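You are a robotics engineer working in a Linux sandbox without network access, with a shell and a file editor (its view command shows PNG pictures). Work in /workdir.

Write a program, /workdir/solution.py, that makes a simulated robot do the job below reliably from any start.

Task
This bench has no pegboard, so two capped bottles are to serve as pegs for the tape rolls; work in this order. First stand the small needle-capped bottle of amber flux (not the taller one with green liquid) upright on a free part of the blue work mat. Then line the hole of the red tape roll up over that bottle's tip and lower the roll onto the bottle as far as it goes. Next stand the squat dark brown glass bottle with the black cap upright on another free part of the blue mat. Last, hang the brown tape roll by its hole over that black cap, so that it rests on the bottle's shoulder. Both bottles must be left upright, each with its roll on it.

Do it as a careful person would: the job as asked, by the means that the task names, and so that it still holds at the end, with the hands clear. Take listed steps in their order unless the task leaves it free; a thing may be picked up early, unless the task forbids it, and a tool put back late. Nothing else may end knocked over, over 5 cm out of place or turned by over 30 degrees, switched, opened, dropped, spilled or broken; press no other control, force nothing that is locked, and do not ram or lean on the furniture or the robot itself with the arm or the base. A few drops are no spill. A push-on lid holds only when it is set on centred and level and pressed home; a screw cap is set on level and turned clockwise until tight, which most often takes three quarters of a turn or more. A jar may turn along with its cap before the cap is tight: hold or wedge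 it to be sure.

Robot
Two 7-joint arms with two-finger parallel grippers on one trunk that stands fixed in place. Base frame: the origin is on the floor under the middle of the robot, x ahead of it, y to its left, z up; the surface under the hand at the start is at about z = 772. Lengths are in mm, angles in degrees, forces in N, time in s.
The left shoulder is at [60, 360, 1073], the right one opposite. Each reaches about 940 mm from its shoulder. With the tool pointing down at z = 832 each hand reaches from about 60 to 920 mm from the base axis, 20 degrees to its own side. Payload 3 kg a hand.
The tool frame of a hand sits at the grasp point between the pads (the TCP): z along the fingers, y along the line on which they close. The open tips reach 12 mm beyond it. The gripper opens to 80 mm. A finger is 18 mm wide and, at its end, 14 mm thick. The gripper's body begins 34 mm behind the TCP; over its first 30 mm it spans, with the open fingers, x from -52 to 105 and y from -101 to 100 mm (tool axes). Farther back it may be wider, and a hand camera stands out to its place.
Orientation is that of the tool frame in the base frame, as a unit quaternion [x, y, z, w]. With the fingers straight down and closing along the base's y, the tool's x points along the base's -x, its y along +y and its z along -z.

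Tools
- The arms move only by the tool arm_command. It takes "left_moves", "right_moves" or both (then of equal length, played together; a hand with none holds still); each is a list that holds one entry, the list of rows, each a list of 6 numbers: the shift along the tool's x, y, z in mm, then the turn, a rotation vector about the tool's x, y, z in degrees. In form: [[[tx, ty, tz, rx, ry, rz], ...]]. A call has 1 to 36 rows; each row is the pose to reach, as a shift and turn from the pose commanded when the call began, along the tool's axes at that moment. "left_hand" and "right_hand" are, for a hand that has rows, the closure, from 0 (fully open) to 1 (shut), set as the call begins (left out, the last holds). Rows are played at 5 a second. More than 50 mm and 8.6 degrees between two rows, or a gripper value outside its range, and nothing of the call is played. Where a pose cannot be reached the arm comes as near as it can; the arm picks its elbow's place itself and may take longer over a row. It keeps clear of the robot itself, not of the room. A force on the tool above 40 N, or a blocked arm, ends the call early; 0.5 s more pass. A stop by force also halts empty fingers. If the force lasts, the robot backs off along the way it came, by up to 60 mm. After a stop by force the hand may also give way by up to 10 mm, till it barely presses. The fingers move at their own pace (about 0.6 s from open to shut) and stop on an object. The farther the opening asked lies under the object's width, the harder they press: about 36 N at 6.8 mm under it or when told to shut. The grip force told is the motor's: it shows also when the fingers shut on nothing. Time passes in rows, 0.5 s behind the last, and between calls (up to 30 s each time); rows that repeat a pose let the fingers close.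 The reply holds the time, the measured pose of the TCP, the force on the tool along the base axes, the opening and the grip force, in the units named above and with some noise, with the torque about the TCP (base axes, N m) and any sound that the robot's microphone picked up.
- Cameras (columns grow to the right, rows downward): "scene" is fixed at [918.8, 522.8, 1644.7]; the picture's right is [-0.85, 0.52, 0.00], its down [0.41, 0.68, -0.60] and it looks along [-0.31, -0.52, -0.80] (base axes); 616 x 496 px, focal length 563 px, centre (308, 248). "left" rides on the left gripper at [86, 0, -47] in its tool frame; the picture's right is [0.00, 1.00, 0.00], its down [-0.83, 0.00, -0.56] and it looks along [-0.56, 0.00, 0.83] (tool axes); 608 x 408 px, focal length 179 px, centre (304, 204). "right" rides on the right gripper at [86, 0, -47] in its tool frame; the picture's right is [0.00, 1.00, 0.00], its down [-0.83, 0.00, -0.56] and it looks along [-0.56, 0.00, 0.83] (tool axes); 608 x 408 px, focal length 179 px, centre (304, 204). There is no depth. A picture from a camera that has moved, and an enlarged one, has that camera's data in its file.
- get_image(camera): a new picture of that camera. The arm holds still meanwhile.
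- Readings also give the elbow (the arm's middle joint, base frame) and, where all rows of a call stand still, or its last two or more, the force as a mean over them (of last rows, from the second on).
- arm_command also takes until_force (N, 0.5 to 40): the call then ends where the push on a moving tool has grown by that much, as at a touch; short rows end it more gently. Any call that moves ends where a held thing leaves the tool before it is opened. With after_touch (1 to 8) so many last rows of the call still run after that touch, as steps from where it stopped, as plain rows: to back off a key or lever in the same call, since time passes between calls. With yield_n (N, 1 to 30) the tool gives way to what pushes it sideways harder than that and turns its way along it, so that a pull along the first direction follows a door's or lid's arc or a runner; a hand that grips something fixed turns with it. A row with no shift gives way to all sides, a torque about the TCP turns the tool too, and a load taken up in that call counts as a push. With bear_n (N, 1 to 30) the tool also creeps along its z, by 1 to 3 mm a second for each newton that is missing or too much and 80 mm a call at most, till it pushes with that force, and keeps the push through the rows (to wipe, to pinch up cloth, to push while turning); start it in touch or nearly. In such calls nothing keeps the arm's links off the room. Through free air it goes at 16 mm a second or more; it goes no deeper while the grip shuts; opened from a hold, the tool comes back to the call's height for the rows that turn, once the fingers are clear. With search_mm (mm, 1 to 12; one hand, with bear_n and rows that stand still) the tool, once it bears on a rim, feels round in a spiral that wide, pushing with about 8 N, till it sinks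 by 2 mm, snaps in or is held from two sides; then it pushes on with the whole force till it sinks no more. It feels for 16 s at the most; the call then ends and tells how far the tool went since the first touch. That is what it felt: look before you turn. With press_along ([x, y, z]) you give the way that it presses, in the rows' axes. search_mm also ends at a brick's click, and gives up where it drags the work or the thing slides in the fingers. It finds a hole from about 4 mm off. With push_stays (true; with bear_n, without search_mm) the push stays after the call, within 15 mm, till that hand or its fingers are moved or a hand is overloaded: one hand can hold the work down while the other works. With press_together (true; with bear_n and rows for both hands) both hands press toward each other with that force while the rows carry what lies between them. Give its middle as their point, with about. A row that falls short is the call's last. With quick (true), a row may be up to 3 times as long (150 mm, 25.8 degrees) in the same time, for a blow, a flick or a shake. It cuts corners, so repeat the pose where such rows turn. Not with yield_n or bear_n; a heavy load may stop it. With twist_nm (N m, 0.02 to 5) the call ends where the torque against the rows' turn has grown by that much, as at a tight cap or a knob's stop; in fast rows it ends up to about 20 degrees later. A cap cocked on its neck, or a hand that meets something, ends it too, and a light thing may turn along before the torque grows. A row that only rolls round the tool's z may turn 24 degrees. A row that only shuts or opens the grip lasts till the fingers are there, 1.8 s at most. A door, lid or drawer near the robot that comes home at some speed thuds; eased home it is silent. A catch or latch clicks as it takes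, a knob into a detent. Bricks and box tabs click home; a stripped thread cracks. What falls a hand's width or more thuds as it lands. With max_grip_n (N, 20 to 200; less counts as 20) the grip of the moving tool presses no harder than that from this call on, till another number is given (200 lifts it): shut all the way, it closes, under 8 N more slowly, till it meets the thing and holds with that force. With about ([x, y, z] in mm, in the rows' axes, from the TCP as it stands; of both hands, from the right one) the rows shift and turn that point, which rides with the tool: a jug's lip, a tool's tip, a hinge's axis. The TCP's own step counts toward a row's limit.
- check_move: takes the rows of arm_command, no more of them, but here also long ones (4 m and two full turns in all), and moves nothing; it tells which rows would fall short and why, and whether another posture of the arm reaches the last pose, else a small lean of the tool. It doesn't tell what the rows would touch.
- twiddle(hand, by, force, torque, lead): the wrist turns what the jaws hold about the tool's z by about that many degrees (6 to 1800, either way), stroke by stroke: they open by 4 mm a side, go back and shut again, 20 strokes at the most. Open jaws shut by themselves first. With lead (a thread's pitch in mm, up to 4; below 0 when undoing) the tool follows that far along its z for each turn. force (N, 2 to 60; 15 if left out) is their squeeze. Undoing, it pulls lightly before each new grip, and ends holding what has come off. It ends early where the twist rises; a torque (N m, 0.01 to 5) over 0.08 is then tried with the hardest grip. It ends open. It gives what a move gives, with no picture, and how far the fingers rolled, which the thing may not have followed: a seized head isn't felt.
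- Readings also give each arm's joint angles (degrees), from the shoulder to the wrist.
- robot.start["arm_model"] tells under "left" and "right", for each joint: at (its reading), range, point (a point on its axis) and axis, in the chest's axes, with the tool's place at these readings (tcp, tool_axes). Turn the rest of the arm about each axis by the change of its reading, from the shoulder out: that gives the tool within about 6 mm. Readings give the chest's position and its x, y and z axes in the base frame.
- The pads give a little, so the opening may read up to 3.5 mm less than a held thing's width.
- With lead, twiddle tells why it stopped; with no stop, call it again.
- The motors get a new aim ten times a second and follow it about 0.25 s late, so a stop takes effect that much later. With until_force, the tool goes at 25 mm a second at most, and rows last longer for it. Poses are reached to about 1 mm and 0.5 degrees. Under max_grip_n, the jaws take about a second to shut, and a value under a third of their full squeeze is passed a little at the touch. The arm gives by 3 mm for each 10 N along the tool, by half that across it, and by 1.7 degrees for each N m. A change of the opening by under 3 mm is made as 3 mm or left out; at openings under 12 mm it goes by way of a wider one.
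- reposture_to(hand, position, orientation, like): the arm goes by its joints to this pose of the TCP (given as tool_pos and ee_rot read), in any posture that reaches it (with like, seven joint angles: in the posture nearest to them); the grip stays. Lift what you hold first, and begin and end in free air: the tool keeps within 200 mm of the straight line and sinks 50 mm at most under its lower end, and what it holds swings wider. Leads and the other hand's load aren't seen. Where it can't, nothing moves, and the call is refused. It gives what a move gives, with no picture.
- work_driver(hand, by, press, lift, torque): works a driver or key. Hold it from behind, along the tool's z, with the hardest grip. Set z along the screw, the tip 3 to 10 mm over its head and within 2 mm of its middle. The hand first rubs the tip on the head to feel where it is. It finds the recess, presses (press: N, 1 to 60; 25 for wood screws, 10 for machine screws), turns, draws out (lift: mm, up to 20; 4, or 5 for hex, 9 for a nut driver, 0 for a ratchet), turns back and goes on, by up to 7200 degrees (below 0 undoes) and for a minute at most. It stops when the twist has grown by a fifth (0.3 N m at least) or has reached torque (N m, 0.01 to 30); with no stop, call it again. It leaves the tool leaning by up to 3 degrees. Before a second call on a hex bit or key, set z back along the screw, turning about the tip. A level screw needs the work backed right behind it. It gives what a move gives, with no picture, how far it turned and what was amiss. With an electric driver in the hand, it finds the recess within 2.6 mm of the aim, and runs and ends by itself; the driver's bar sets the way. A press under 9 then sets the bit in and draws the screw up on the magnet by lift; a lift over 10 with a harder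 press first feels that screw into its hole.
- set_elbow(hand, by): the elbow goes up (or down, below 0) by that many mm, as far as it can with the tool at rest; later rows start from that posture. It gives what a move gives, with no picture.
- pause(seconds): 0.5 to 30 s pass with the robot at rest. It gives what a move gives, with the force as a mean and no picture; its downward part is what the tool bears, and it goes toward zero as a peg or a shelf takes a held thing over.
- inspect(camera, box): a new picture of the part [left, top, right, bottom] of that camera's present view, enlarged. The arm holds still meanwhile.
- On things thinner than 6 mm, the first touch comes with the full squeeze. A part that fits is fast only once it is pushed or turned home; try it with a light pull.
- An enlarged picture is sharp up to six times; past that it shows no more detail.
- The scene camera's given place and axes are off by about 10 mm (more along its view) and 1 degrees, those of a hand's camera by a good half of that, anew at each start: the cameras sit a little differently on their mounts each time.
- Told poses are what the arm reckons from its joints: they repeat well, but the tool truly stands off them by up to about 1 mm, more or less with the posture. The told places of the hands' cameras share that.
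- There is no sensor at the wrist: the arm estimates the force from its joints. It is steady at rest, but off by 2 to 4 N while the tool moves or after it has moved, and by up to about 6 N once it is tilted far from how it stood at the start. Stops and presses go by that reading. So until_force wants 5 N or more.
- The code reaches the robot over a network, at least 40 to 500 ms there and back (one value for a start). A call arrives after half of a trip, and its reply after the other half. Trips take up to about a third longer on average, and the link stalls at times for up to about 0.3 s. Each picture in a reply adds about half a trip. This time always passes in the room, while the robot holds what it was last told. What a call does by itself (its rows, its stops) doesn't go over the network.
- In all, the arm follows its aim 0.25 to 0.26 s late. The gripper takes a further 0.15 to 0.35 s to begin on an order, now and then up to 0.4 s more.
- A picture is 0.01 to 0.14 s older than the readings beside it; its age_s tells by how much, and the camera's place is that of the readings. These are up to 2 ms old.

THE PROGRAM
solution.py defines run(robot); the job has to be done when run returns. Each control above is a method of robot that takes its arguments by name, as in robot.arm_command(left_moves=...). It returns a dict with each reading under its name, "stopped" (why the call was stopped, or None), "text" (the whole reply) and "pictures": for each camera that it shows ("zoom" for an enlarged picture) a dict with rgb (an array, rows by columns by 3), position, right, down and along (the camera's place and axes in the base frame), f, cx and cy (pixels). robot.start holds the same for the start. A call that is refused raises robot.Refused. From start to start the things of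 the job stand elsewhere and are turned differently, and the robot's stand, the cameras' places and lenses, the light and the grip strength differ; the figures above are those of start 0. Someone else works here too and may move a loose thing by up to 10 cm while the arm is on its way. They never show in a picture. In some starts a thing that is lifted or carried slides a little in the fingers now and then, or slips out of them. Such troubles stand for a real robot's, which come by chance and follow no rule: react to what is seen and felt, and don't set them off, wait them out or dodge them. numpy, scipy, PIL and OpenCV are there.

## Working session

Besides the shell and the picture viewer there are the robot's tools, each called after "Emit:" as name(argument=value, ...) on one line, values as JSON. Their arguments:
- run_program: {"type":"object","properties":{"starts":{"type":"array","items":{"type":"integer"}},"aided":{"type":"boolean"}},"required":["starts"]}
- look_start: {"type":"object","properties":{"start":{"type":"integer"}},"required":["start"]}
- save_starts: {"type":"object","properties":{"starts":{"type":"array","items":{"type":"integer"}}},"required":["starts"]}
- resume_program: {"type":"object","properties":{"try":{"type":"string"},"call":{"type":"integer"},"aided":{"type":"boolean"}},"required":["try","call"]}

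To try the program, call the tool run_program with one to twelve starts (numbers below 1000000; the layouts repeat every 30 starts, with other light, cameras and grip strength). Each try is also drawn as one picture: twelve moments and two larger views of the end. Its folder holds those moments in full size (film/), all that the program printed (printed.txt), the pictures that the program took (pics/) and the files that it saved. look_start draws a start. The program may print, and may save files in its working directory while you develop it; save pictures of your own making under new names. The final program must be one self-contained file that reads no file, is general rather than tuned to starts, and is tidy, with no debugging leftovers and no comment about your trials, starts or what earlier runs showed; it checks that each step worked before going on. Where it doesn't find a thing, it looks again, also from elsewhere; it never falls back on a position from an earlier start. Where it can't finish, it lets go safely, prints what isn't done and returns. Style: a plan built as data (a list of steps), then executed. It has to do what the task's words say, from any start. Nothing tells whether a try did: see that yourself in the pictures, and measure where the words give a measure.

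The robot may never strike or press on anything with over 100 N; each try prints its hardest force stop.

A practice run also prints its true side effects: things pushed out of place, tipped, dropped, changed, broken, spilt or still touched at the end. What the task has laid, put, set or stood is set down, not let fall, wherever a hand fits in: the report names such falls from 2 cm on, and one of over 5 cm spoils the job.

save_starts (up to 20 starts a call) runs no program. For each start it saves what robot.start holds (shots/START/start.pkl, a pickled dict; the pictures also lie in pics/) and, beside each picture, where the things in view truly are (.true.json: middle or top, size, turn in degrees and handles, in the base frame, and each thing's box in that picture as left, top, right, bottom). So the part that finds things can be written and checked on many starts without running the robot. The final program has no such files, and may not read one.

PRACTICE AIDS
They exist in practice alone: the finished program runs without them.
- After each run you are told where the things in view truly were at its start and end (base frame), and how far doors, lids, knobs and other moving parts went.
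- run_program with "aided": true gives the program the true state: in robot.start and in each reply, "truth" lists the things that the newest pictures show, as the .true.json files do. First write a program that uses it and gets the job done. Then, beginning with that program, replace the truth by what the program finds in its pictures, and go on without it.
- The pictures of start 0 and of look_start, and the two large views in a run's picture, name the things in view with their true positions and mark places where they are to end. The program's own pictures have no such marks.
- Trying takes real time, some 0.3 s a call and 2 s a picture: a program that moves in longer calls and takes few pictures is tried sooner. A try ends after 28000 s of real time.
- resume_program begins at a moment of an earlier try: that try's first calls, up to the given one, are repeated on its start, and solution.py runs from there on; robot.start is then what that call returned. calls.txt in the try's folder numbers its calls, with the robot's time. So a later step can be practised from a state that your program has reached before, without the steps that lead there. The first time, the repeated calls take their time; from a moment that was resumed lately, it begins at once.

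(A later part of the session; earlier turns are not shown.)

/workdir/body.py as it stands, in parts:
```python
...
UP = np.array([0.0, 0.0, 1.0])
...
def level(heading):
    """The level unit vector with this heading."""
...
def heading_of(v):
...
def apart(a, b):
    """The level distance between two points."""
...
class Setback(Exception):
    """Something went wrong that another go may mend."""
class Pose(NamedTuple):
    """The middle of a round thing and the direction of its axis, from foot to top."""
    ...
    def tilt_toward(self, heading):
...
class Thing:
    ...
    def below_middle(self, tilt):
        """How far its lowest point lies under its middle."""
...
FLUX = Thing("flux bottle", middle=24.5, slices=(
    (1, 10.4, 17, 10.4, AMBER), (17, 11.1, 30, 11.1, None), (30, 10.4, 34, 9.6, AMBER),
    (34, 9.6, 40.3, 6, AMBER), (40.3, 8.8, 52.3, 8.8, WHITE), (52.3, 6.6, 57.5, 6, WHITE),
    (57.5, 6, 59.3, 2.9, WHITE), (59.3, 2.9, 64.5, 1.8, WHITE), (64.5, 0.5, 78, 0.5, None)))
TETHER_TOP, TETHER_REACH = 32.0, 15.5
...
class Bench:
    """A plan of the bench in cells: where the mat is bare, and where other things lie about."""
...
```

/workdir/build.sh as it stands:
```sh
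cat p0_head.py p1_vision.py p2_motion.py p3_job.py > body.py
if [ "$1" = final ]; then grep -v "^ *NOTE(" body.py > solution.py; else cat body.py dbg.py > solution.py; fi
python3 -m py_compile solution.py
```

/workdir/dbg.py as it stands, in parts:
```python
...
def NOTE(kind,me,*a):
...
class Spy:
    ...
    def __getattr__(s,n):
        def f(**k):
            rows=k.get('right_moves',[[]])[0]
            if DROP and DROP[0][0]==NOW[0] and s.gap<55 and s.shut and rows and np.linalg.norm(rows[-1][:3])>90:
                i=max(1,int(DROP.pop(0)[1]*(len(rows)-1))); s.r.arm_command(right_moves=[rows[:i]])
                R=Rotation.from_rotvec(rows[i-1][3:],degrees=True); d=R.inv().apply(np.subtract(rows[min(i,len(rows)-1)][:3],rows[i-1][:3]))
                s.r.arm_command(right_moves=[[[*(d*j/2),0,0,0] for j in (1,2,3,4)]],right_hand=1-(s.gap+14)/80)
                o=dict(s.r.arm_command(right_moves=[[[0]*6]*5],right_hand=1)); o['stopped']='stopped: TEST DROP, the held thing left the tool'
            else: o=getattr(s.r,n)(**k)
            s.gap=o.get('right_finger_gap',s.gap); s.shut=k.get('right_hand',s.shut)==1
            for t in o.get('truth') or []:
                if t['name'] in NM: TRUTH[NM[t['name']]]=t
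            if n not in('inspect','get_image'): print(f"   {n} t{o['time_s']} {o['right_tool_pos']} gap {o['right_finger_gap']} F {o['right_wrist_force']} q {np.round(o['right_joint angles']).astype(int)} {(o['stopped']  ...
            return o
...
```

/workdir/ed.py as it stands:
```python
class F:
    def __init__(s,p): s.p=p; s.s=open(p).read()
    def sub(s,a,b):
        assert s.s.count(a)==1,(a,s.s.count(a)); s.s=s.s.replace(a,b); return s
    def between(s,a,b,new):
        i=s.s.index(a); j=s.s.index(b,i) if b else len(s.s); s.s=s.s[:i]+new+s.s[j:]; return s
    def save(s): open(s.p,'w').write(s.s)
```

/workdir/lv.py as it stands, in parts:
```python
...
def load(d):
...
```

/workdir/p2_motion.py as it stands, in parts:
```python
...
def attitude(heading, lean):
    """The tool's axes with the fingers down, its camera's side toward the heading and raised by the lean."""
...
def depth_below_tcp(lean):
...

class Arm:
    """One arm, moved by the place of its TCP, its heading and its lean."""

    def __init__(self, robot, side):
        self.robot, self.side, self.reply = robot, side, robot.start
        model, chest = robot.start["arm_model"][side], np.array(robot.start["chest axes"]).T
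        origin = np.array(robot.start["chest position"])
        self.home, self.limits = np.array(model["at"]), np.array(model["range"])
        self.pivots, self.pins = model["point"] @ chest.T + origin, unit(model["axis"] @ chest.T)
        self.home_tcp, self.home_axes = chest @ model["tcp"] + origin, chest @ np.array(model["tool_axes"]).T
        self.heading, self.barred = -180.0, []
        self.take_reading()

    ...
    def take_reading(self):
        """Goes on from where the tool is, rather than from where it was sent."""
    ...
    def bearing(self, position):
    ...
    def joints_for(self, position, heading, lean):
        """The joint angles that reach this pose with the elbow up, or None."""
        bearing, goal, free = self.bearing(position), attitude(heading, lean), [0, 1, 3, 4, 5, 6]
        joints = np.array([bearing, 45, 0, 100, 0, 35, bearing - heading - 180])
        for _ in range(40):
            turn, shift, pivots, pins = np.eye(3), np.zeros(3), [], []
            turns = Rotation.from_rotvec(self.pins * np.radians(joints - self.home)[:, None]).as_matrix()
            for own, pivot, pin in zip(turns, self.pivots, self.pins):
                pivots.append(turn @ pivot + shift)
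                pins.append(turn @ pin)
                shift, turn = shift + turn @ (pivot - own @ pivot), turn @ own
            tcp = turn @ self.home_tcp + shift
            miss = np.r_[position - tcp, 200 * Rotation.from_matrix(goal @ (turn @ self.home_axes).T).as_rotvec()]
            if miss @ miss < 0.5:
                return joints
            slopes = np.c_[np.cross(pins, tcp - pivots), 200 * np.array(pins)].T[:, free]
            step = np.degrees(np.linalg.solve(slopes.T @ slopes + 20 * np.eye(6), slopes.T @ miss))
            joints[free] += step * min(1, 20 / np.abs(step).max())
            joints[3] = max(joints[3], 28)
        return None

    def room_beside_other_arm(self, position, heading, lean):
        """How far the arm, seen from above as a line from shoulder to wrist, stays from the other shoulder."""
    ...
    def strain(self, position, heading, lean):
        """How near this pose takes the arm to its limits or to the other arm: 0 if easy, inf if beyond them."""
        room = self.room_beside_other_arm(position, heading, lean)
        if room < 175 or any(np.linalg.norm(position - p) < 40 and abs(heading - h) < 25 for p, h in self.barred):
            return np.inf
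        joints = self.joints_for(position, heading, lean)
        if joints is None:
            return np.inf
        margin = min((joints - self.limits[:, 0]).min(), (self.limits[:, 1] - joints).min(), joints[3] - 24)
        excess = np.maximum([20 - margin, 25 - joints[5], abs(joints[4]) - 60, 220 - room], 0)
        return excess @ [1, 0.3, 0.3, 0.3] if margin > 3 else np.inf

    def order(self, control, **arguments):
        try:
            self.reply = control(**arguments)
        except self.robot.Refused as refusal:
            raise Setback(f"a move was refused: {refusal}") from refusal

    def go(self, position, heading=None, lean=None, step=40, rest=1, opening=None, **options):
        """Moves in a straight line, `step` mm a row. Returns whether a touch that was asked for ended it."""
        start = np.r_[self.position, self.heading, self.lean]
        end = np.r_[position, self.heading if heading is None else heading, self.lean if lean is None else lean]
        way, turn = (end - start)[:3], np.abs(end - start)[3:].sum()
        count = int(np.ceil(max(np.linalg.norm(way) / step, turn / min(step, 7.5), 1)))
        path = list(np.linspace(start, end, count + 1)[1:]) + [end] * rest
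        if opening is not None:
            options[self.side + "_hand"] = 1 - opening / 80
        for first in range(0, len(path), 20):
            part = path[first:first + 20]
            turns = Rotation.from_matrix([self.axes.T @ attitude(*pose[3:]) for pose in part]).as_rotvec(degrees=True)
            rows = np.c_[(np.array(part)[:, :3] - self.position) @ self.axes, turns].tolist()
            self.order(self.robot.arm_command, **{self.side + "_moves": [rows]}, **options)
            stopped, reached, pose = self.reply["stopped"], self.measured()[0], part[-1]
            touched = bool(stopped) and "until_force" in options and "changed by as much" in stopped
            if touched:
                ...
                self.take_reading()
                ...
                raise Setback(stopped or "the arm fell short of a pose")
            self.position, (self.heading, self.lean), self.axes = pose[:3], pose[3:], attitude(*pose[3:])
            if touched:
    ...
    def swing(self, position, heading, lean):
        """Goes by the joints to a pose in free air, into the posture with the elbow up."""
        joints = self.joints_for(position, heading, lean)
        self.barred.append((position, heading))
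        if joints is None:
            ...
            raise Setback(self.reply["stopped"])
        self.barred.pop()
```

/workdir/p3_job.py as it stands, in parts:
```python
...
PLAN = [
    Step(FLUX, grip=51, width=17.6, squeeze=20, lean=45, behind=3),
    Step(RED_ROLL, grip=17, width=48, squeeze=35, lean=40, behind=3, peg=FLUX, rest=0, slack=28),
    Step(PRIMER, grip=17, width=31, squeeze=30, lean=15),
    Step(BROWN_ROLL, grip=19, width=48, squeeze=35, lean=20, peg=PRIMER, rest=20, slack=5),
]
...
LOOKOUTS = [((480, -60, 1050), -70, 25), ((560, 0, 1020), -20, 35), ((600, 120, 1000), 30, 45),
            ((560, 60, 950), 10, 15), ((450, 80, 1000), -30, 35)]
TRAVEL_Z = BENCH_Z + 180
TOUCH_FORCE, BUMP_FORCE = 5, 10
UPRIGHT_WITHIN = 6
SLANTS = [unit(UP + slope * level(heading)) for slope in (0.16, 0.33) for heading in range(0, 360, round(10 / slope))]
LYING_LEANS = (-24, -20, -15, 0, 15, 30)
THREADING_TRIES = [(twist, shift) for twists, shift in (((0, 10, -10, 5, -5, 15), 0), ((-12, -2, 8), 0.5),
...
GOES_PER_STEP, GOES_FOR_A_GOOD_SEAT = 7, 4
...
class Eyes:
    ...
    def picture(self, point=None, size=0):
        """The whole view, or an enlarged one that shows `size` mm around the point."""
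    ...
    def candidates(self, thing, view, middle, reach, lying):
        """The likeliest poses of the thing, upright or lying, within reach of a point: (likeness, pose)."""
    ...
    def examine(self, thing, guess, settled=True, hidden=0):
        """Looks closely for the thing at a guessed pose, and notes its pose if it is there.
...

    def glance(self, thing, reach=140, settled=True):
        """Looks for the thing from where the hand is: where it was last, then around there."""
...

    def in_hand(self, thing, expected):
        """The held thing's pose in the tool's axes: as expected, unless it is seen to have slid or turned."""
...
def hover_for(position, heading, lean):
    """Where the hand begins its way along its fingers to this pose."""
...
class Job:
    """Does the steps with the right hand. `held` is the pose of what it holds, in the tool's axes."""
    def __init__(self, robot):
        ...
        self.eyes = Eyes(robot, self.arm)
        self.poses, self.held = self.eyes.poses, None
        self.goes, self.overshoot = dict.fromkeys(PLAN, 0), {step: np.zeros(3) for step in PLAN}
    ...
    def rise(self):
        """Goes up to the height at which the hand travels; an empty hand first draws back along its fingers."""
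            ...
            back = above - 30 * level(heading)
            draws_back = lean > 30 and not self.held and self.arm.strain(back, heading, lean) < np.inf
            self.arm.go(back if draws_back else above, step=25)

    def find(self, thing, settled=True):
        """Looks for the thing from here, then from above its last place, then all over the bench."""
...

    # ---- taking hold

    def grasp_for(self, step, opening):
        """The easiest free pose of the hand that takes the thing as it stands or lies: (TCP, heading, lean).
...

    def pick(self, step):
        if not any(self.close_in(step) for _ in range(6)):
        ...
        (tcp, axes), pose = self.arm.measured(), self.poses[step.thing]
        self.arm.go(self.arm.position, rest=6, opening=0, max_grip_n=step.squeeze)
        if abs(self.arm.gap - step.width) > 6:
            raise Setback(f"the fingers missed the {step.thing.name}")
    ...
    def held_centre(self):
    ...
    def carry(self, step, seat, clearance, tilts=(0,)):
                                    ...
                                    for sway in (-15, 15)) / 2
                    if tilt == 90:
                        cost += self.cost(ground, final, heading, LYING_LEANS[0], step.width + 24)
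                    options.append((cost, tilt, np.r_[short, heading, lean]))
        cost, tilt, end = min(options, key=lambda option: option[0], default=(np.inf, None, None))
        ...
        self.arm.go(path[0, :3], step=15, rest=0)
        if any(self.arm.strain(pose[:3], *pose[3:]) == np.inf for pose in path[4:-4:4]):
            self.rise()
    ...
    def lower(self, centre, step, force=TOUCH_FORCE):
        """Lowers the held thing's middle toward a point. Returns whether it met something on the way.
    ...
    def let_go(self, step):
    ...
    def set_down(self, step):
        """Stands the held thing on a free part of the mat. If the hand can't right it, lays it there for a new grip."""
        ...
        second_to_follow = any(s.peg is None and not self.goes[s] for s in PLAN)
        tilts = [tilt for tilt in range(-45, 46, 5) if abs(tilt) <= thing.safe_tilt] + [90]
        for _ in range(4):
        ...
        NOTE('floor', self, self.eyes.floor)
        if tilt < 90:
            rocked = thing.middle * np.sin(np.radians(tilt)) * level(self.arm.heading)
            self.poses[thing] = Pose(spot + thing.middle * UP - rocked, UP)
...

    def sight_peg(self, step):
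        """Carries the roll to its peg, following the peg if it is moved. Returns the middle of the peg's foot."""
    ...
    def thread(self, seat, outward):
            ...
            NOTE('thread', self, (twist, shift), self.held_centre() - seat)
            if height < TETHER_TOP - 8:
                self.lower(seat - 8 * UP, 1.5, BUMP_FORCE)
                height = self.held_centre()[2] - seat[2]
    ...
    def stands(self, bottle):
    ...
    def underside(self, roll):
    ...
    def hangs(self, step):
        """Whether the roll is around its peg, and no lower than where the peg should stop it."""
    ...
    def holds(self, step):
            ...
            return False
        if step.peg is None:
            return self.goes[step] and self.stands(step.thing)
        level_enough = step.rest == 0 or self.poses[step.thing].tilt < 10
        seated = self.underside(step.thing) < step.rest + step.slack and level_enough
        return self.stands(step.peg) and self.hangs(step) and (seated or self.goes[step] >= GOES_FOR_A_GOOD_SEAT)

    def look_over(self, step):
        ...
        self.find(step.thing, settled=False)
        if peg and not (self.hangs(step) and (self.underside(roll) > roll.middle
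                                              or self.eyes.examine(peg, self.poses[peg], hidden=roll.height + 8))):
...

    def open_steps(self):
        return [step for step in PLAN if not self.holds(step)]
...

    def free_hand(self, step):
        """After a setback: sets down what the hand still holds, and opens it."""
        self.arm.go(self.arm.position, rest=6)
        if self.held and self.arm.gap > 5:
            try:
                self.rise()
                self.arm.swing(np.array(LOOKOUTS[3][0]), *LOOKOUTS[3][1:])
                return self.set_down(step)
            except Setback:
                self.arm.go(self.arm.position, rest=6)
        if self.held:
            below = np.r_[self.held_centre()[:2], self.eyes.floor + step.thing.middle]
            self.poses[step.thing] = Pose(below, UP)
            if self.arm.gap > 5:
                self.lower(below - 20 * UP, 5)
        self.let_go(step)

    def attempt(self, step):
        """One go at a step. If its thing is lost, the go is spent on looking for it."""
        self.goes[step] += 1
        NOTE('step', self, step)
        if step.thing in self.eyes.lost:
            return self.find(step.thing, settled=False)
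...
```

View /workdir/v/a.png

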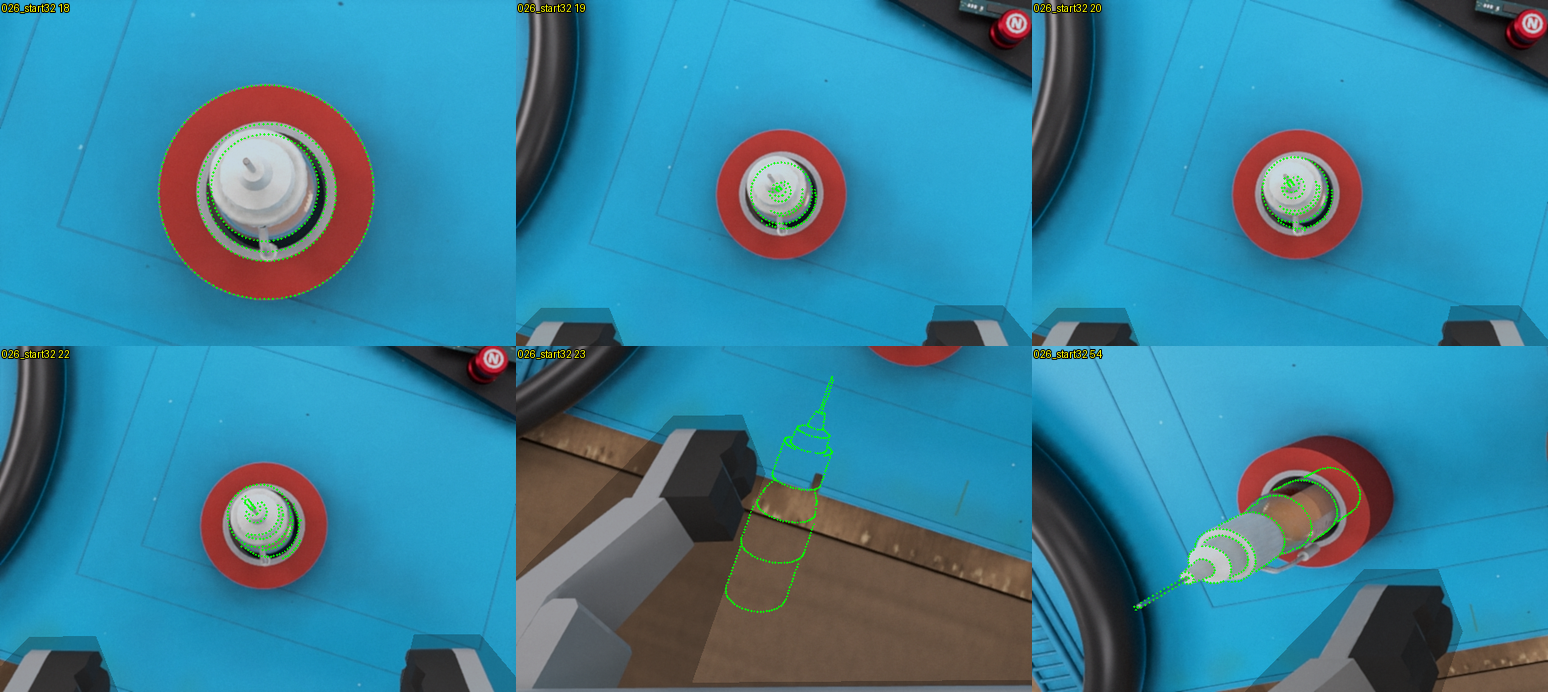

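```bash
cd /workdir && python3 - <<'E'
from ed import F
f=F('p2_motion.py')
f.sub('''class Arm:
    """One arm, moved by the place of its TCP, its heading and its lean."""
''','''class Arm:
    """One arm, moved by the place of its TCP, its heading and its lean. It shuns poses that it has failed to reach."""
    SHUNNED, STRAIGHTEST_ELBOW = 200, 14
''')
f.sub("self.heading, self.barred = -180.0, []","self.heading, self.failed = -180.0, []")
f.sub("joints[3] = max(joints[3], 28)","joints[3] = max(joints[3], self.STRAIGHTEST_ELBOW)")
f.between('''        room = self.room_beside_other_arm(position, heading, lean)
''','''    def order(''','''        room = self.room_beside_other_arm(position, heading, lean)
        joints = self.joints_for(position, heading, lean) if room > 175 else None
        if joints is None:
            return np.inf
        margin = min((joints - self.limits[:, 0]).min(), (self.limits[:, 1] - joints).min())
        excess = np.maximum([20 - min(margin, joints[3] - 24), 25 - joints[5], abs(joints[4]) - 60, 220 - room], 0)
        failures = sum(np.linalg.norm(position - p) < 40 and abs(heading - h) < 25 for p, h in self.failed)
        return excess @ [1, 0.3, 0.3, 0.3] + self.SHUNNED * failures if margin > 3 else np.inf

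    def reaches(self, position, heading, lean):
        return self.strain(position, heading, lean) < self.SHUNNED

''')
f.between('''            touched = bool(stopped) and''','''            self.position, (self.heading, self.lean)''','''            short = not stopped and np.abs(reached - pose[:3]).max() > 4
            touched = "until_force" in options and (short or "changed by as much" in (stopped or ""))
            if touched:
                pose = start + (end - start) * np.clip((reached - start[:3]) @ way / max(way @ way, 0.01), 0, 1)
            elif stopped or short:
                self.take_reading()
                self.failed += [(end[:3], end[3])] * bool(short)
                raise Setback(stopped or "the arm fell short of a pose")
''')
f.sub("Returns whether a touch that was asked for ended it.","Returns whether a move with until_force met something.")
f.sub("self.barred.append((position, heading))","self.failed.append((position, heading))").sub("self.barred.pop()","self.failed.pop()")
f.save()

f=F('p3_job.py')
f.sub("LYING_LEANS = (-24, -20, -15, 0, 15, 30)","LYING_LEANS, LYING_GRIP = (-24, -15, 0, 15, 30, 45), 13")
f.between('''    def glance(''','''    def in_hand(''','''    def glance(self, thing, reach=140, settled=True, hidden=0):
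        """Looks for the thing from where the hand is: where it was last, then around there."""
        last = self.poses[thing]
        if self.examine(thing, last, settled, hidden):
            return True
        wide = self.picture()
        for lying in (False, True):
            for score, guess in self.candidates(thing, wide, last.centre, reach, lying)[:3]:
                if score > 0.35 and self.examine(thing, guess, False, hidden):
                    return True
        return False

''')
f.sub("self.arm.strain(back, heading, lean) < np.inf","self.arm.reaches(back, heading, lean)")
f.between('''    def find(''','''    # ---- taking hold''','''    def find(self, thing, **options):
        """Looks for the thing from here, then from around its last place, then all over the bench."""
        if self.eyes.glance(thing, **options):
            return
        self.eyes.lost.add(thing)
        last = self.poses[thing].centre
        around = [(np.r_[(last - distance * level(heading))[:2], TRAVEL_Z], heading, 30)
                  for distance, heading in zip((200, 110, 110), self.arm.bearing(last) - [45, 0, 120])]
        for reach, lookouts in ((140, around), (400, LOOKOUTS)):
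            for position, heading, lean in lookouts:
                if self.arm.reaches(np.array(position), heading, lean):
                    self.rise()
                    self.arm.swing(np.array(position), heading, lean)
                    if self.eyes.glance(thing, reach, **options):
                        return
        raise Setback(f"the {thing.name} is nowhere to be seen")

''')
f.between('''    def grasp_for(''','''    def pick(''','''    def ways_to_take(self, step):
        """The ways to take the thing as it stands or lies: (drawback, height of the grip on it, heading, lean).

        A tilted or lying thing is taken in line with its axis, so that a change of lean rights it.
        """
        pose = self.poses[step.thing]
        headings = self.headings(pose.centre)
        if pose.tilt < 45:
            return [(3 * more + 4 * abs(pose.tilt_toward(heading + 90)), step.grip, heading,
                     step.lean + more - pose.tilt_toward(heading)) for heading in headings for more in (0, 10, 20)]
        ways, utmost = [], headings[0] + 45
        for end, handiest in ((0, LYING_LEANS[0]), (180, 65)):
            along = utmost - (utmost - heading_of(pose.axis) - end) % 360
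            ways += [(abs(lean - handiest) + abs(turn) + abs(grip - step.grip), grip, along + turn, lean)
                     for turn in range(-40, 41, 10) for lean in LYING_LEANS for grip in (step.grip, LYING_GRIP)]
        return ways

    def grasp_for(self, step, opening):
        """The easiest free pose of the hand that takes the thing: (TCP, heading, lean)."""
        thing, pose, ground = step.thing, self.poses[step.thing], self.ground(step.thing, step.peg)
        floor, least, grasp = pose.centre[2] - thing.below_middle(pose.tilt), np.inf, None
        for cost, grip, heading, lean in sorted(self.ways_to_take(step)):
            position = pose.centre + (grip - thing.middle) * pose.axis - step.behind * level(heading)
            position[2] = max(position[2], floor + depth_below_tcp(lean) + 2)
            if cost < least:
                cost += self.cost(ground, position, heading, lean, opening)
            if cost < least:
                cost += self.arm.strain(hover_for(position, heading, lean), heading, lean)
            if cost < least:
                least, grasp = cost, (position, heading, lean)
        NOTE('grasp', self, least, grasp)
        if grasp is None:
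            raise Setback(f"the {thing.name} is out of reach")
        return grasp

    def stays(self, thing):
        """Whether a new look finds the thing where it was."""
        before = self.poses[thing]
        return self.eyes.examine(thing, before) and apart(self.poses[thing].centre, before.centre) < 3.5

    def close_in(self, step):
        """Brings the open fingers around the thing in stages. False if it is not where it was."""
        thing, planned, opening = step.thing, self.poses[step.thing], min(2 * step.width + 7, 80)
        position, heading, lean = self.grasp_for(step, opening)
        along = attitude(heading, lean)[:, 2]
        self.rise()
        self.arm.swing(hover_for(position, heading, lean), heading, lean)
        self.find(thing)
        if apart(self.poses[thing].centre, planned.centre) > 15 or self.poses[thing].axis @ planned.axis < 0.95:
            return False
        self.arm.go(position + self.poses[thing].centre - planned.centre - 60 * along, heading, lean, opening=opening)
        if not self.stays(thing):
            return False
        goal = position + self.poses[thing].centre - planned.centre
        if self.arm.go(goal, step=15, until_force=BUMP_FORCE):
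            self.arm.go(self.arm.position - 2 * along)
        if np.linalg.norm(self.arm.position - goal) > 7:
            self.arm.failed.append((goal, heading))
            return False
        return planned.tilt > 45 or self.stays(thing)

''')
f.sub('''        self.arm.go(self.arm.position, rest=6, opening=0, max_grip_n=step.squeeze)
''','''        self.stood.discard(step.thing)
        self.arm.go(self.arm.position, rest=6, opening=0, max_grip_n=step.squeeze)
''')
f.sub("self.poses, self.held = self.eyes.poses, None","self.poses, self.held, self.stood = self.eyes.poses, None, set()")
f.sub("                    if tilt == 90:\n                        cost += self.cost(ground, final, heading, LYING_LEANS[0], step.width + 24)\n",
"""                    if abs(tilt) == 90:
                        cost += min(self.cost(ground, final, heading + turn, LYING_LEANS[0], step.width + 24)
                                    for turn in ((0,) if tilt > 0 else (-180, 180)))
""")
f.sub("        if any(self.arm.strain(pose[:3], *pose[3:]) == np.inf for pose in path[4:-4:4]):","        if not all(self.arm.reaches(pose[:3], *pose[3:]) for pose in path[4:-4:4]):")
f.sub("if abs(tilt) <= thing.safe_tilt] + [90]","if abs(tilt) <= thing.safe_tilt] + [90, -90]")
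f.between('''        if tilt < 90:
            rocked''','''    def sight_peg''','''        if abs(tilt) < 90:
            rocked = thing.middle * np.sin(np.radians(tilt)) * level(self.arm.heading)
            self.poses[thing] = Pose(spot + thing.middle * UP - rocked, UP)
            self.stood.add(thing)
        else:
            self.poses[thing] = Pose(centre, np.sign(tilt) * level(self.arm.heading))
        self.let_go(step)
        self.find(thing, settled=False)
        if thing in self.stood and self.poses[thing].tilt > UPRIGHT_WITHIN:
            bench.bare[apart(bench.cells, spot) < 8] = False

''')
f.sub('''            if height < TETHER_TOP - 8:
''','''            if 4 < height < TETHER_TOP - 8:
''')
f.sub('''        if step.peg is None:
            return self.goes[step] and self.stands(step.thing)
''','''        will_do = self.goes[step] >= GOES_FOR_A_GOOD_SEAT
        if step.peg is None:
            return self.stands(step.thing) and (step.thing in self.stood or will_do)
''')
f.sub("(seated or self.goes[step] >= GOES_FOR_A_GOOD_SEAT)","(seated or will_do)")
f.between('''        if peg and not (self.hangs(step) and (self.underside(roll) > roll.middle''','''    def open_steps''','''        if peg and not (self.hangs(step) and self.underside(roll) > roll.middle):
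            self.find(peg, hidden=0 if step.rest else roll.height + 8)

''')
f.between('''    def free_hand(''','''    def attempt(''','''    def free_hand(self, step):
        """After a setback: sets down what the hand still holds, unless that is around its peg, and opens it."""
        self.arm.go(self.arm.position, rest=6)
        thing, holding = step.thing, self.held and self.arm.gap > 5
        if holding:
            self.poses[thing] = Pose(self.held_centre(), UP)
        if holding and not (step.peg and self.hangs(step)):
            try:
                self.rise()
                self.arm.swing(np.array(LOOKOUTS[3][0]), *LOOKOUTS[3][1:])
                return self.set_down(step)
            except Setback as setback:
                print(f"put the {thing.name} by: {setback}")
                self.arm.go(self.arm.position, rest=6)
        if self.held:
            below = np.r_[self.held_centre()[:2], self.eyes.floor + thing.middle]
            if self.arm.gap > 5:
                self.lower(below - 20 * UP, 3)
            self.poses[thing] = Pose(self.held_centre() if self.arm.gap > 5 else below, UP)
        self.let_go(step)

''')
f.save()
F('dbg.py').sub("            else: o=getattr(s.r,n)(**k)\n","""            else:
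                try: o=getattr(s.r,n)(**k)
                except s.Refused as e: print('REFUSED',n,e,file=TXT,flush=True); raise
""").save()
E
sh build.sh; cat > tv13.py <<'E'
from lv import *
import time
st=pickle.load(open('shots/30/start.pkl','rb'))
class R: start=st
L=load('026_start30'); job=Job(R()); job.eyes.bench=Bench([l['view'] for l in L[:5]]); step=PLAN[0]
for p in ((915,-10),(882,10),(860,10),(900,-60),(882,-90),(640,240)):
    out=[];t=time.time()
    for a in range(0,360,30):
        job.poses[FLUX]=Pose(np.array([*p,773.]),level(a))
        try: g=job.grasp_for(step,42); out.append(f'{a}:h{g[1]:.0f}l{g[2]}g{(g[0]-job.poses[FLUX].centre)@level(a)+24.5:.0f}')
        except Setback: pass
    print(p,round((time.time()-t)/12,1),*out)
job.poses[FLUX]=Pose(np.array([882,10,786.]),UP); print(job.grasp_for(step,42))
E
python3 tv13.py
```

```text
(915, -10) 1.9 210:h10l45g54
(882, 10) 1.9 0:h0l45g10 30:h20l45g10 60:h20l45g11 150:h0l45g54 180:h10l30g54 210:h30l30g54 240:h30l30g54 330:h10l45g11
(860, 10) 1.9 0:h0l30g10 30:h30l30g10 60:h30l30g10 90:h-300l45g10 150:h-10l30g54 180:h-170l-24g48 210:h30l30g54 240:h30l30g54 270:h-300l45g54 330:h-0l30g10
(900, -60) 1.8 0:h10l30g10 30:h20l30g10 60:h20l30g11 90:h-310l45g11 150:h0l30g54 180:h0l30g54 210:h20l30g54 240:h20l30g53 270:h-310l45g53 330:h-10l45g10
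(882, -90) 1.8 0:h0l30g10 30:h20l30g10 60:h20l30g11 90:h-300l45g48 120:h-20l30g53 150:h0l15g54 180:h-0l15g54 210:h20l15g54 240:h20l15g53 270:h-300l30g54 300:h-20l30g11 330:h-20l30g10
(640, 240) 0.5 0:h0l30g48 30:h30l30g48 60:h40l30g48 90:h50l30g49 120:h-20l45g15 150:h-190l-24g48 180:h-180l-24g48 210:h-150l-24g48 240:h-120l-24g48 270:h-110l-24g48 300:h-100l-24g49 330:h-10l30g48
(array([879. ,   9.5, 812.5]), np.float64(9.226562924841005), np.float64(45.0))
```

```bash
cd /workdir && python3 - <<'E'
from ed import F
f=F('dbg.py')
f.between("                i=max(1,int(DROP.pop(0)","                o=dict(s.r.arm_command(right_moves=[[[0]*6]*5]",'''                _,frac,tip=DROP.pop(0); i=int(frac*(len(rows)-1))
                if i: s.r.arm_command(right_moves=[rows[:i]])
                if tip: s.r.arm_command(right_moves=[[[0,0,0,0,tip*j/8,0] for j in range(1,9)]])
                s.r.arm_command(right_moves=[[[0]*6]*4],right_hand=1-(s.gap+14)/80)
''')
f.save()
E
echo '{"31":[["flux bottle",0.8,25]],"34":[["flux bottle",0,0]],"35":[["flux bottle",0,-10]],"36":[["brown bottle",0.3,55]]}' > drops.json; sh build.sh
```

```text
(no output)
```

Emit:
run_program(starts=[31,34,35,36], aided=true)

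```text
start 31: the program ran to its end; ended at 574 s after 293 calls; force stops 0; side effects: none; picture: runs/027_start31/film.png
truly, at the start (base frame, mm): flux bottle middle [882.0, 10.0, 786.0], turned -115.0 degrees; silicone work mat middle [700.0, 200.0, 763.0], turned -90.0 degrees; double sided tape roll middle [476.0, 156.0, 769.0], turned -12.0 degrees; primer bottle middle [410.0, -100.0, 775.0], turned -90.0 degrees; heat tape roll middle [306.0, 78.0, 772.0], turned -28.0 degrees; left mouse button middle [682.0, -189.0, 797.0], slid to -0.0 (shut 0.0, open 1.0); computer mouse middle [655.0, -177.0, 792.0], turned 4.0 degrees; right mouse button middle [680.0, -163.0, 797.0], slid to -0.0 (shut 0.0, open 1.0); mouse pad middle [748.0, -204.0, 774.0], turned -89.0 degrees; bottle cap middle [410.0, -100.0, 790.0], turned -90.0 degrees; magnet pin middle [722.0, 197.0, 776.0], turned -86.0 degrees; glue remover middle [754.0, -74.0, 788.0], turned 9.0 degrees; phone back cover middle [803.0, -177.0, 781.0], turned -94.0 degrees; tweezer leg middle [713.0, 124.0, 767.0], turned to -0.0 degrees (shut 0.0, open 5.0); opening card middle [680.0, 66.0, 764.0], turned -20.0 degrees; tweezers middle [709.0, 117.0, 767.0], turned -159.0 degrees
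truly, at the end (base frame, mm): flux bottle middle [611.0, 187.0, 787.0], turned 114.0 degrees; silicone work mat middle [700.0, 200.0, 763.0], turned -90.0 degrees; double sided tape roll middle [611.0, 189.0, 772.0], turned -1.0 degrees; primer bottle middle [613.0, 40.0, 778.0], turned -105.0 degrees; heat tape roll middle [613.0, 40.0, 794.0], turned 106.0 degrees; bottle cap middle [613.0, 40.0, 793.0], turned -105.0 degrees; needle cap middle [610.0, 190.0, 814.0], turned 114.0 degrees; opening card middle [680.0, 66.0, 764.0], turned -20.0 degrees; tweezer leg middle [713.0, 124.0, 767.0], turned to -0.0 degrees (shut 0.0, open 5.0); tweezers middle [709.0, 117.0, 767.0], turned -159.0 degrees; toothbrush middle [746.0, 9.0, 772.0], turned -4.0 degrees; precision screwdriver middle [740.0, -9.0, 772.0], turned -4.0 degrees; glue remover middle [754.0, -74.0, 788.0], turned 9.0 degrees; opened phone middle [786.0, 61.0, 771.0], turned -89.0 degrees; magnet pin middle [722.0, 197.0, 776.0], turned -86.0 degrees; wiping tissue middle [789.0, 93.0, 775.0], its own corners [[762.0, 136.0, 776.0], [748.0, 72.0, 772.0], [810.0, 47.0, 772.0], [832.0, 112.0, 769.0]], 85% lying open
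truly, parts that move: left mouse button slides from 0 (shut) to 1 (open) mm: -0 at the start, -0 to -0 on the way, -0 at the end; right mouse button slides from 0 (shut) to 1 (open) mm: -0 at the start, -0 to -0 on the way, -0 at the end; tweezer leg turns from 0 (shut) to 5 (open) degrees: -0 at the start, -0 to -0 on the way, -0 at the end; scroll wheel turns from 0 (shut) to 360 (open) degrees: 0 at the start, 0 to 0 on the way, 0 at the end; remover rod turns from 0 (shut) to 360 (open) degrees: 0 at the start, 0 to 0 on the way, 0 at the end; pgdn key slides from 0 (shut) to 2 (open) mm: -0 at the start, -0 to -0 on the way, -0 at the end; pgup key slides from 0 (shut) to 2 (open) mm: -0 at the start, -0 to -0 on the way, -0 at the end; right key slides from 0 (shut) to 2 (open) mm: -0 at the start, -0 to -0 on the way, -0 at the end
stand the flux bottle on the mat: stopped: TEST DROP, the held thing left the tool
stand the flux bottle on the mat: stopped in row 5 (right hand): the held thing left the tool; the commanded pose is now the measured one
stand the flux bottle on the mat: a move was refused: it found no way there; nothing moved
put the flux bottle by: each part of the mat that seemed free is taken
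(0, 0) 33, (10, 0) 32, (-10, 0) 33, (5, 0) 32, (-5, 0) 33, (15, 0) 32, (-12, 0.5) 33, (-2, 0.5) 33, (8, 0.5) 32, (13, -0.4) 33, (3, -0.4) 33, (-7, -0.4) 33, 337 down [ 0.4 -0.8 33.1]
hang the red roll on the flux bottle: a move was refused: it found no way there; nothing moved
put the red roll by: a move was refused: it found no way there; nothing moved
(0, 0) 33, (10, 0) 33, (-10, 0) 33, (5, 0) 33, (-5, 0) 33, (15, 0) 33, (-12, 0.5) 33, (-2, 0.5) 33, (8, 0.5) 3, 476 down [ 0.7 -0.1  2.6]
564 down [0.  0.2 0.2]
pics 79 real 1667 [('flux bo', [611.0, 187.0, 787.0], 0), ('red rol', [611.0, 189.0, 772.0], 0), ('brown b', [613.0, 40.0, 778.0], 0), ('brown r', [613.0, 40.0, 794.0], 0)]

start 34: the program ran to its end; ended at 532 s after 267 calls; force stops 1, the hardest at 40 N; side effects: flux bottle tipped; green tissue was pushed out of place; picture: runs/027_start34/film.png
truly, at the start (base frame, mm): flux bottle middle [882.0, -40.0, 786.0], turned -115.0 degrees; silicone work mat middle [700.0, 150.0, 763.0], turned -90.0 degrees; double sided tape roll middle [411.0, 201.0, 769.0], turned 132.0 degrees; primer bottle middle [410.0, -150.0, 775.0], turned -90.0 degrees; heat tape roll middle [446.0, 47.0, 772.0], turned 17.0 degrees; scroll wheel middle [679.0, -226.0, 800.0], turned to 0.0 degrees (shut 0.0, open 360.0); left mouse button middle [682.0, -239.0, 797.0], slid to -0.0 (shut 0.0, open 1.0); computer mouse middle [655.0, -227.0, 792.0], turned 4.0 degrees; right mouse button middle [680.0, -213.0, 797.0], slid to -0.0 (shut 0.0, open 1.0); mouse pad middle [748.0, -254.0, 774.0], turned -89.0 degrees; hot air hose middle [653.0, 409.0, 787.0]; bottle cap middle [410.0, -150.0, 790.0], turned -90.0 degrees; phone back cover middle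 [803.0, -227.0, 781.0], turned -94.0 degrees; glue remover middle [754.0, -124.0, 788.0], turned 9.0 degrees; iron cord middle [821.0, -397.0, 785.0]; magnet pin middle [722.0, 147.0, 776.0], turned -86.0 degrees
truly, at the end (base frame, mm): flux bottle middle [906.0, -61.0, 772.0], turned -118.0 degrees; silicone work mat middle [700.0, 150.0, 763.0], turned -90.0 degrees; double sided tape roll middle [411.0, 201.0, 769.0], turned 132.0 degrees; primer bottle middle [410.0, -150.0, 775.0], turned -90.0 degrees; heat tape roll middle [446.0, 47.0, 772.0], turned 17.0 degrees; precision screwdriver middle [740.0, -59.0, 772.0], turned -4.0 degrees; toothbrush middle [746.0, -41.0, 772.0], turned -4.0 degrees; dirty tissue wad middle [836.0, -9.0, 782.0]; glue remover middle [754.0, -124.0, 788.0], turned 9.0 degrees; opened phone middle [785.0, 11.0, 771.0], turned -89.0 degrees; slim screwdriver middle [785.0, -79.0, 764.0], turned 0.0 degrees; remover rod middle [842.0, -110.0, 789.0], turned to 0.0 degrees (shut 0.0, open 360.0); needle cap middle [864.0, 77.0, 837.0], turned -90.0 degrees; used tissue middle [840.0, -64.0, 771.0], its own corners [[803.0, -48.0, 779.0], [804.0, -83.0, 767.0], [881.0, -81.0, 767.0], [875.0, -40.0, 774.0]], 81% lying open; wiping tissue middle [788.0, 43.0, 775.0], its own corners [[762.0, 86.0, 776.0], [748.0, 22.0, 772.0], [810.0, -3.0, 772.0], [832.0, 62.0, 769.0]], 86% lying open; opening card middle [680.0, 16.0, 764.0], turned -20.0 degrees
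truly, parts that move: scroll wheel turns from 0 (shut) to 360 (open) degrees: 0 at the start, 0 to 0 on the way, 0 at the end; left mouse button slides from 0 (shut) to 1 (open) mm: -0 at the start, -0 to -0 on the way, -0 at the end; right mouse button slides from 0 (shut) to 1 (open) mm: -0 at the start, -0 to -0 on the way, -0 at the end; tweezer leg turns from 0 (shut) to 5 (open) degrees: -0 at the start, -0 to -0 on the way, -0 at the end; remover rod turns from 0 (shut) to 360 (open) degrees: 0 at the start, 0 to 0 on the way, 0 at the end; pgdn key slides from 0 (shut) to 2 (open) mm: -0 at the start, -0 to -0 on the way, -0 at the end; pgup key slides from 0 (shut) to 2 (open) mm: -0 at the start, -0 to -0 on the way, -0 at the end; right key slides from 0 (shut) to 2 (open) mm: -0 at the start, -0 to -0 on the way, -0 at the end
stand the flux bottle on the mat: stopped: TEST DROP, the held thing left the tool
stand the flux bottle on the mat: the fingers did not get around the flux bottle
stand the flux bottle on the mat: the fingers did not get around the flux bottle
stand the flux bottle on the mat: the arm fell short of a pose
stand the flux bottle on the mat: the arm fell short of a pose
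stand the flux bottle on the mat: stopped in row 4 (right hand): the force on the tool passed its limit at 40 N (the readings are from after the stop); the commanded pose is now the measured one
stand the flux bottle on the mat: the fingers did not get around the flux bottle
not done: stand the flux bottle on the mat
not done: hang the red roll on the flux bottle
not done: stand the brown bottle on the mat
not done: hang the brown roll on the brown bottle
pics 72 real 1812 [('flux bo', [906.0, -61.0, 772.0], 91), ('red rol', [411.0, 201.0, 769.0], 0), ('brown b', [410.0, -150.0, 775.0], 0), ('brown r', [446.0, 47.0, 772.0], 0)]

start 35: the program ran to its end; ended at 1000 s after 400 calls; force stops 0; side effects: flux bottle tipped; picture: runs/027_start35/film.png
truly, at the start (base frame, mm): flux bottle middle [882.0, -40.0, 786.0], turned -115.0 degrees; silicone work mat middle [700.0, 150.0, 763.0], turned -90.0 degrees; double sided tape roll middle [427.0, 202.0, 769.0], turned 80.0 degrees; primer bottle middle [410.0, -150.0, 775.0], turned -90.0 degrees; heat tape roll middle [376.0, 2.0, 772.0], turned 80.0 degrees; left mouse button middle [682.0, -239.0, 797.0], slid to -0.0 (shut 0.0, open 1.0); right mouse button middle [680.0, -213.0, 797.0], slid to -0.0 (shut 0.0, open 1.0); computer mouse middle [655.0, -227.0, 792.0], turned 4.0 degrees; mouse pad middle [748.0, -254.0, 774.0], turned -89.0 degrees; magnet pin middle [722.0, 147.0, 776.0], turned -86.0 degrees; glue remover middle [754.0, -124.0, 788.0], turned 9.0 degrees; phone back cover middle [803.0, -227.0, 781.0], turned -94.0 degrees; bottle cap middle [410.0, -150.0, 790.0], turned -90.0 degrees; magnet pin middle [761.0, 175.0, 776.0], turned -86.0 degrees; tweezer leg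 middle [713.0, 74.0, 767.0], turned to -0.0 degrees (shut 0.0, open 5.0); tweezers middle [709.0, 67.0, 767.0], turned -159.0 degrees
truly, at the end (base frame, mm): flux bottle middle [850.0, -33.0, 778.0], turned -91.0 degrees; silicone work mat middle [700.0, 150.0, 763.0], turned -90.0 degrees; double sided tape roll middle [427.0, 202.0, 769.0], turned 80.0 degrees; primer bottle middle [410.0, -150.0, 775.0], turned -90.0 degrees; heat tape roll middle [376.0, 2.0, 772.0], turned 80.0 degrees; needle cap middle [824.0, -36.0, 784.0], turned -91.0 degrees; needle cap middle [865.0, 77.0, 837.0], turned -86.0 degrees; opened phone middle [787.0, 12.0, 771.0], turned -88.0 degrees; remover power button middle [792.0, -93.0, 787.0], slid to -0.0 (shut 0.0, open 1.0); remover speed button middle [778.0, -95.0, 787.0], slid to -0.0 (shut 0.0, open 1.0); toothbrush middle [746.0, -40.0, 772.0], turned -4.0 degrees; precision screwdriver middle [740.0, -58.0, 772.0], turned -5.0 degrees; dirty tissue wad middle [847.0, 9.0, 780.0]; wiping tissue middle [808.0, 47.0, 775.0], its own corners [[781.0, 89.0, 772.0], [769.0, 26.0, 772.0], [830.0, 2.0, 773.0], [852.0, 68.0, 770.0]], 85% lying open; slim screwdriver middle [785.0, -79.0, 764.0], turned 0.0 degrees; glue remover middle [754.0, -124.0, 788.0], turned 9.0 degrees
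truly, parts that move: left mouse button slides from 0 (shut) to 1 (open) mm: -0 at the start, -0 to -0 on the way, -0 at the end; right mouse button slides from 0 (shut) to 1 (open) mm: -0 at the start, -0 to -0 on the way, -0 at the end; tweezer leg turns from 0 (shut) to 5 (open) degrees: -0 at the start, -0 to -0 on the way, -0 at the end; remover rod turns from 0 (shut) to 360 (open) degrees: 0 at the start, 0 to 0 on the way, 0 at the end; pgdn key slides from 0 (shut) to 2 (open) mm: -0 at the start, -0 to -0 on the way, -0 at the end; pgup key slides from 0 (shut) to 2 (open) mm: -0 at the start, -0 to -0 on the way, -0 at the end; right key slides from 0 (shut) to 2 (open) mm: -0 at the start, -0 to -0 on the way, -0 at the end; rshift key slides from 0 (shut) to 2 (open) mm: -0 at the start, -0 to -0 on the way, -0 at the end
stand the flux bottle on the mat: stopped: TEST DROP, the held thing left the tool
stand the flux bottle on the mat: the arm fell short of a pose
stand the flux bottle on the mat: the arm fell short of a pose
stand the flux bottle on the mat: the fingers did not get around the flux bottle
stand the flux bottle on the mat: the fingers did not get around the flux bottle
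stand the flux bottle on the mat: the fingers did not get around the flux bottle
stand the flux bottle on the mat: the arm fell short of a pose
not done: stand the flux bottle on the mat
not done: hang the red roll on the flux bottle
not done: stand the brown bottle on the mat
not done: hang the brown roll on the brown bottle
pics 202 real 2436 [('flux bo', [850.0, -33.0, 778.0], 76), ('red rol', [427.0, 202.0, 769.0], 0), ('brown b', [410.0, -150.0, 775.0], 0), ('brown r', [376.0, 2.0, 772.0], 0)]

start 36: the program ran to its end; ended at 579 s after 253 calls; force stops 0; side effects: none; picture: runs/027_start36/film.png
truly, at the start (base frame, mm): flux bottle middle [882.0, -90.0, 786.0], turned -115.0 degrees; silicone work mat middle [700.0, 100.0, 763.0], turned -90.0 degrees; double sided tape roll middle [392.0, 94.0, 769.0], turned -48.0 degrees; primer bottle middle [410.0, -200.0, 775.0], turned -90.0 degrees; heat tape roll middle [482.0, -107.0, 772.0], turned 111.0 degrees; magnet pin middle [722.0, 97.0, 776.0], turned -86.0 degrees; magnet pin middle [761.0, 125.0, 776.0], turned -86.0 degrees; hot air hose middle [653.0, 359.0, 787.0]; phone mainboard middle [761.0, 98.0, 776.0], turned -86.0 degrees; tweezer leg middle [713.0, 24.0, 767.0], turned to -0.0 degrees (shut 0.0, open 5.0); magnet pin middle [759.0, 71.0, 776.0], turned -86.0 degrees; tweezers middle [709.0, 17.0, 767.0], turned -159.0 degrees; bottle cap middle [410.0, -200.0, 790.0], turned -90.0 degrees; opening card middle [680.0, -34.0, 764.0], turned -20.0 degrees; magnet pin middle [788.0, 73.0, 776.0], turned -86.0 degrees; board holder plate middle [787.0, 93.0, 769.0], turned -105.0 degrees
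truly, at the end (base frame, mm): flux bottle middle [640.0, 163.0, 787.0], turned -124.0 degrees; silicone work mat middle [700.0, 100.0, 763.0], turned -90.0 degrees; double sided tape roll middle [639.0, 160.0, 772.0], turned 51.0 degrees; primer bottle middle [617.0, 45.0, 778.0], turned -171.0 degrees; heat tape roll middle [617.0, 45.0, 794.0], turned 133.0 degrees; bottle cap middle [617.0, 45.0, 793.0], turned -171.0 degrees; needle cap middle [638.0, 160.0, 814.0], turned -124.0 degrees; opening card middle [680.0, -34.0, 764.0], turned -20.0 degrees; tweezer leg middle [713.0, 24.0, 767.0], turned to -0.0 degrees (shut 0.0, open 5.0); magnet pin middle [722.0, 97.0, 776.0], turned -86.0 degrees; tweezers middle [709.0, 17.0, 767.0], turned -159.0 degrees; magnet pin middle [759.0, 71.0, 776.0], turned -86.0 degrees; phone mainboard middle [761.0, 98.0, 776.0], turned -86.0 degrees; magnet pin middle [761.0, 125.0, 776.0], turned -86.0 degrees; magnet pin middle [788.0, 73.0, 776.0], turned -86.0 degrees; board holder plate middle [787.0, 93.0, 769.0], turned -105.0 degrees
truly, parts that move: tweezer leg turns from 0 (shut) to 5 (open) degrees: -0 at the start, -0 to -0 on the way, -0 at the end; left mouse button slides from 0 (shut) to 1 (open) mm: -0 at the start, -0 to -0 on the way, -0 at the end; right mouse button slides from 0 (shut) to 1 (open) mm: -0 at the start, -0 to -0 on the way, -0 at the end; remover rod turns from 0 (shut) to 360 (open) degrees: 0 at the start, 0 to 0 on the way, 0 at the end; pgdn key slides from 0 (shut) to 2 (open) mm: -0 at the start, -0 to -0 on the way, -0 at the end; pgup key slides from 0 (shut) to 2 (open) mm: -0 at the start, -0 to -0 on the way, -0 at the end; right key slides from 0 (shut) to 2 (open) mm: -0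 at the start, -0 to -0 on the way, -0 at the end; rshift key slides from 0 (shut) to 2 (open) mm: -0 at the start, -0 to -0 on the way, -0 at the end
(0, 0) 34, (10, 0) 35, (-10, 0) 33, (5, 0) 2, 135 down [ 0.1 -0.4  2.4]
stand the brown bottle on the mat: stopped: TEST DROP, the held thing left the tool
stand the brown bottle on the mat: the fingers did not get around the brown bottle
569 down [-0.1 -0.4  0.9]
pics 110 real 1473 [('flux bo', [640.0, 163.0, 787.0], 0), ('red rol', [639.0, 160.0, 772.0], 0), ('brown b', [617.0, 45.0, 778.0], 0), ('brown r', [617.0, 45.0, 794.0], 0)]
```

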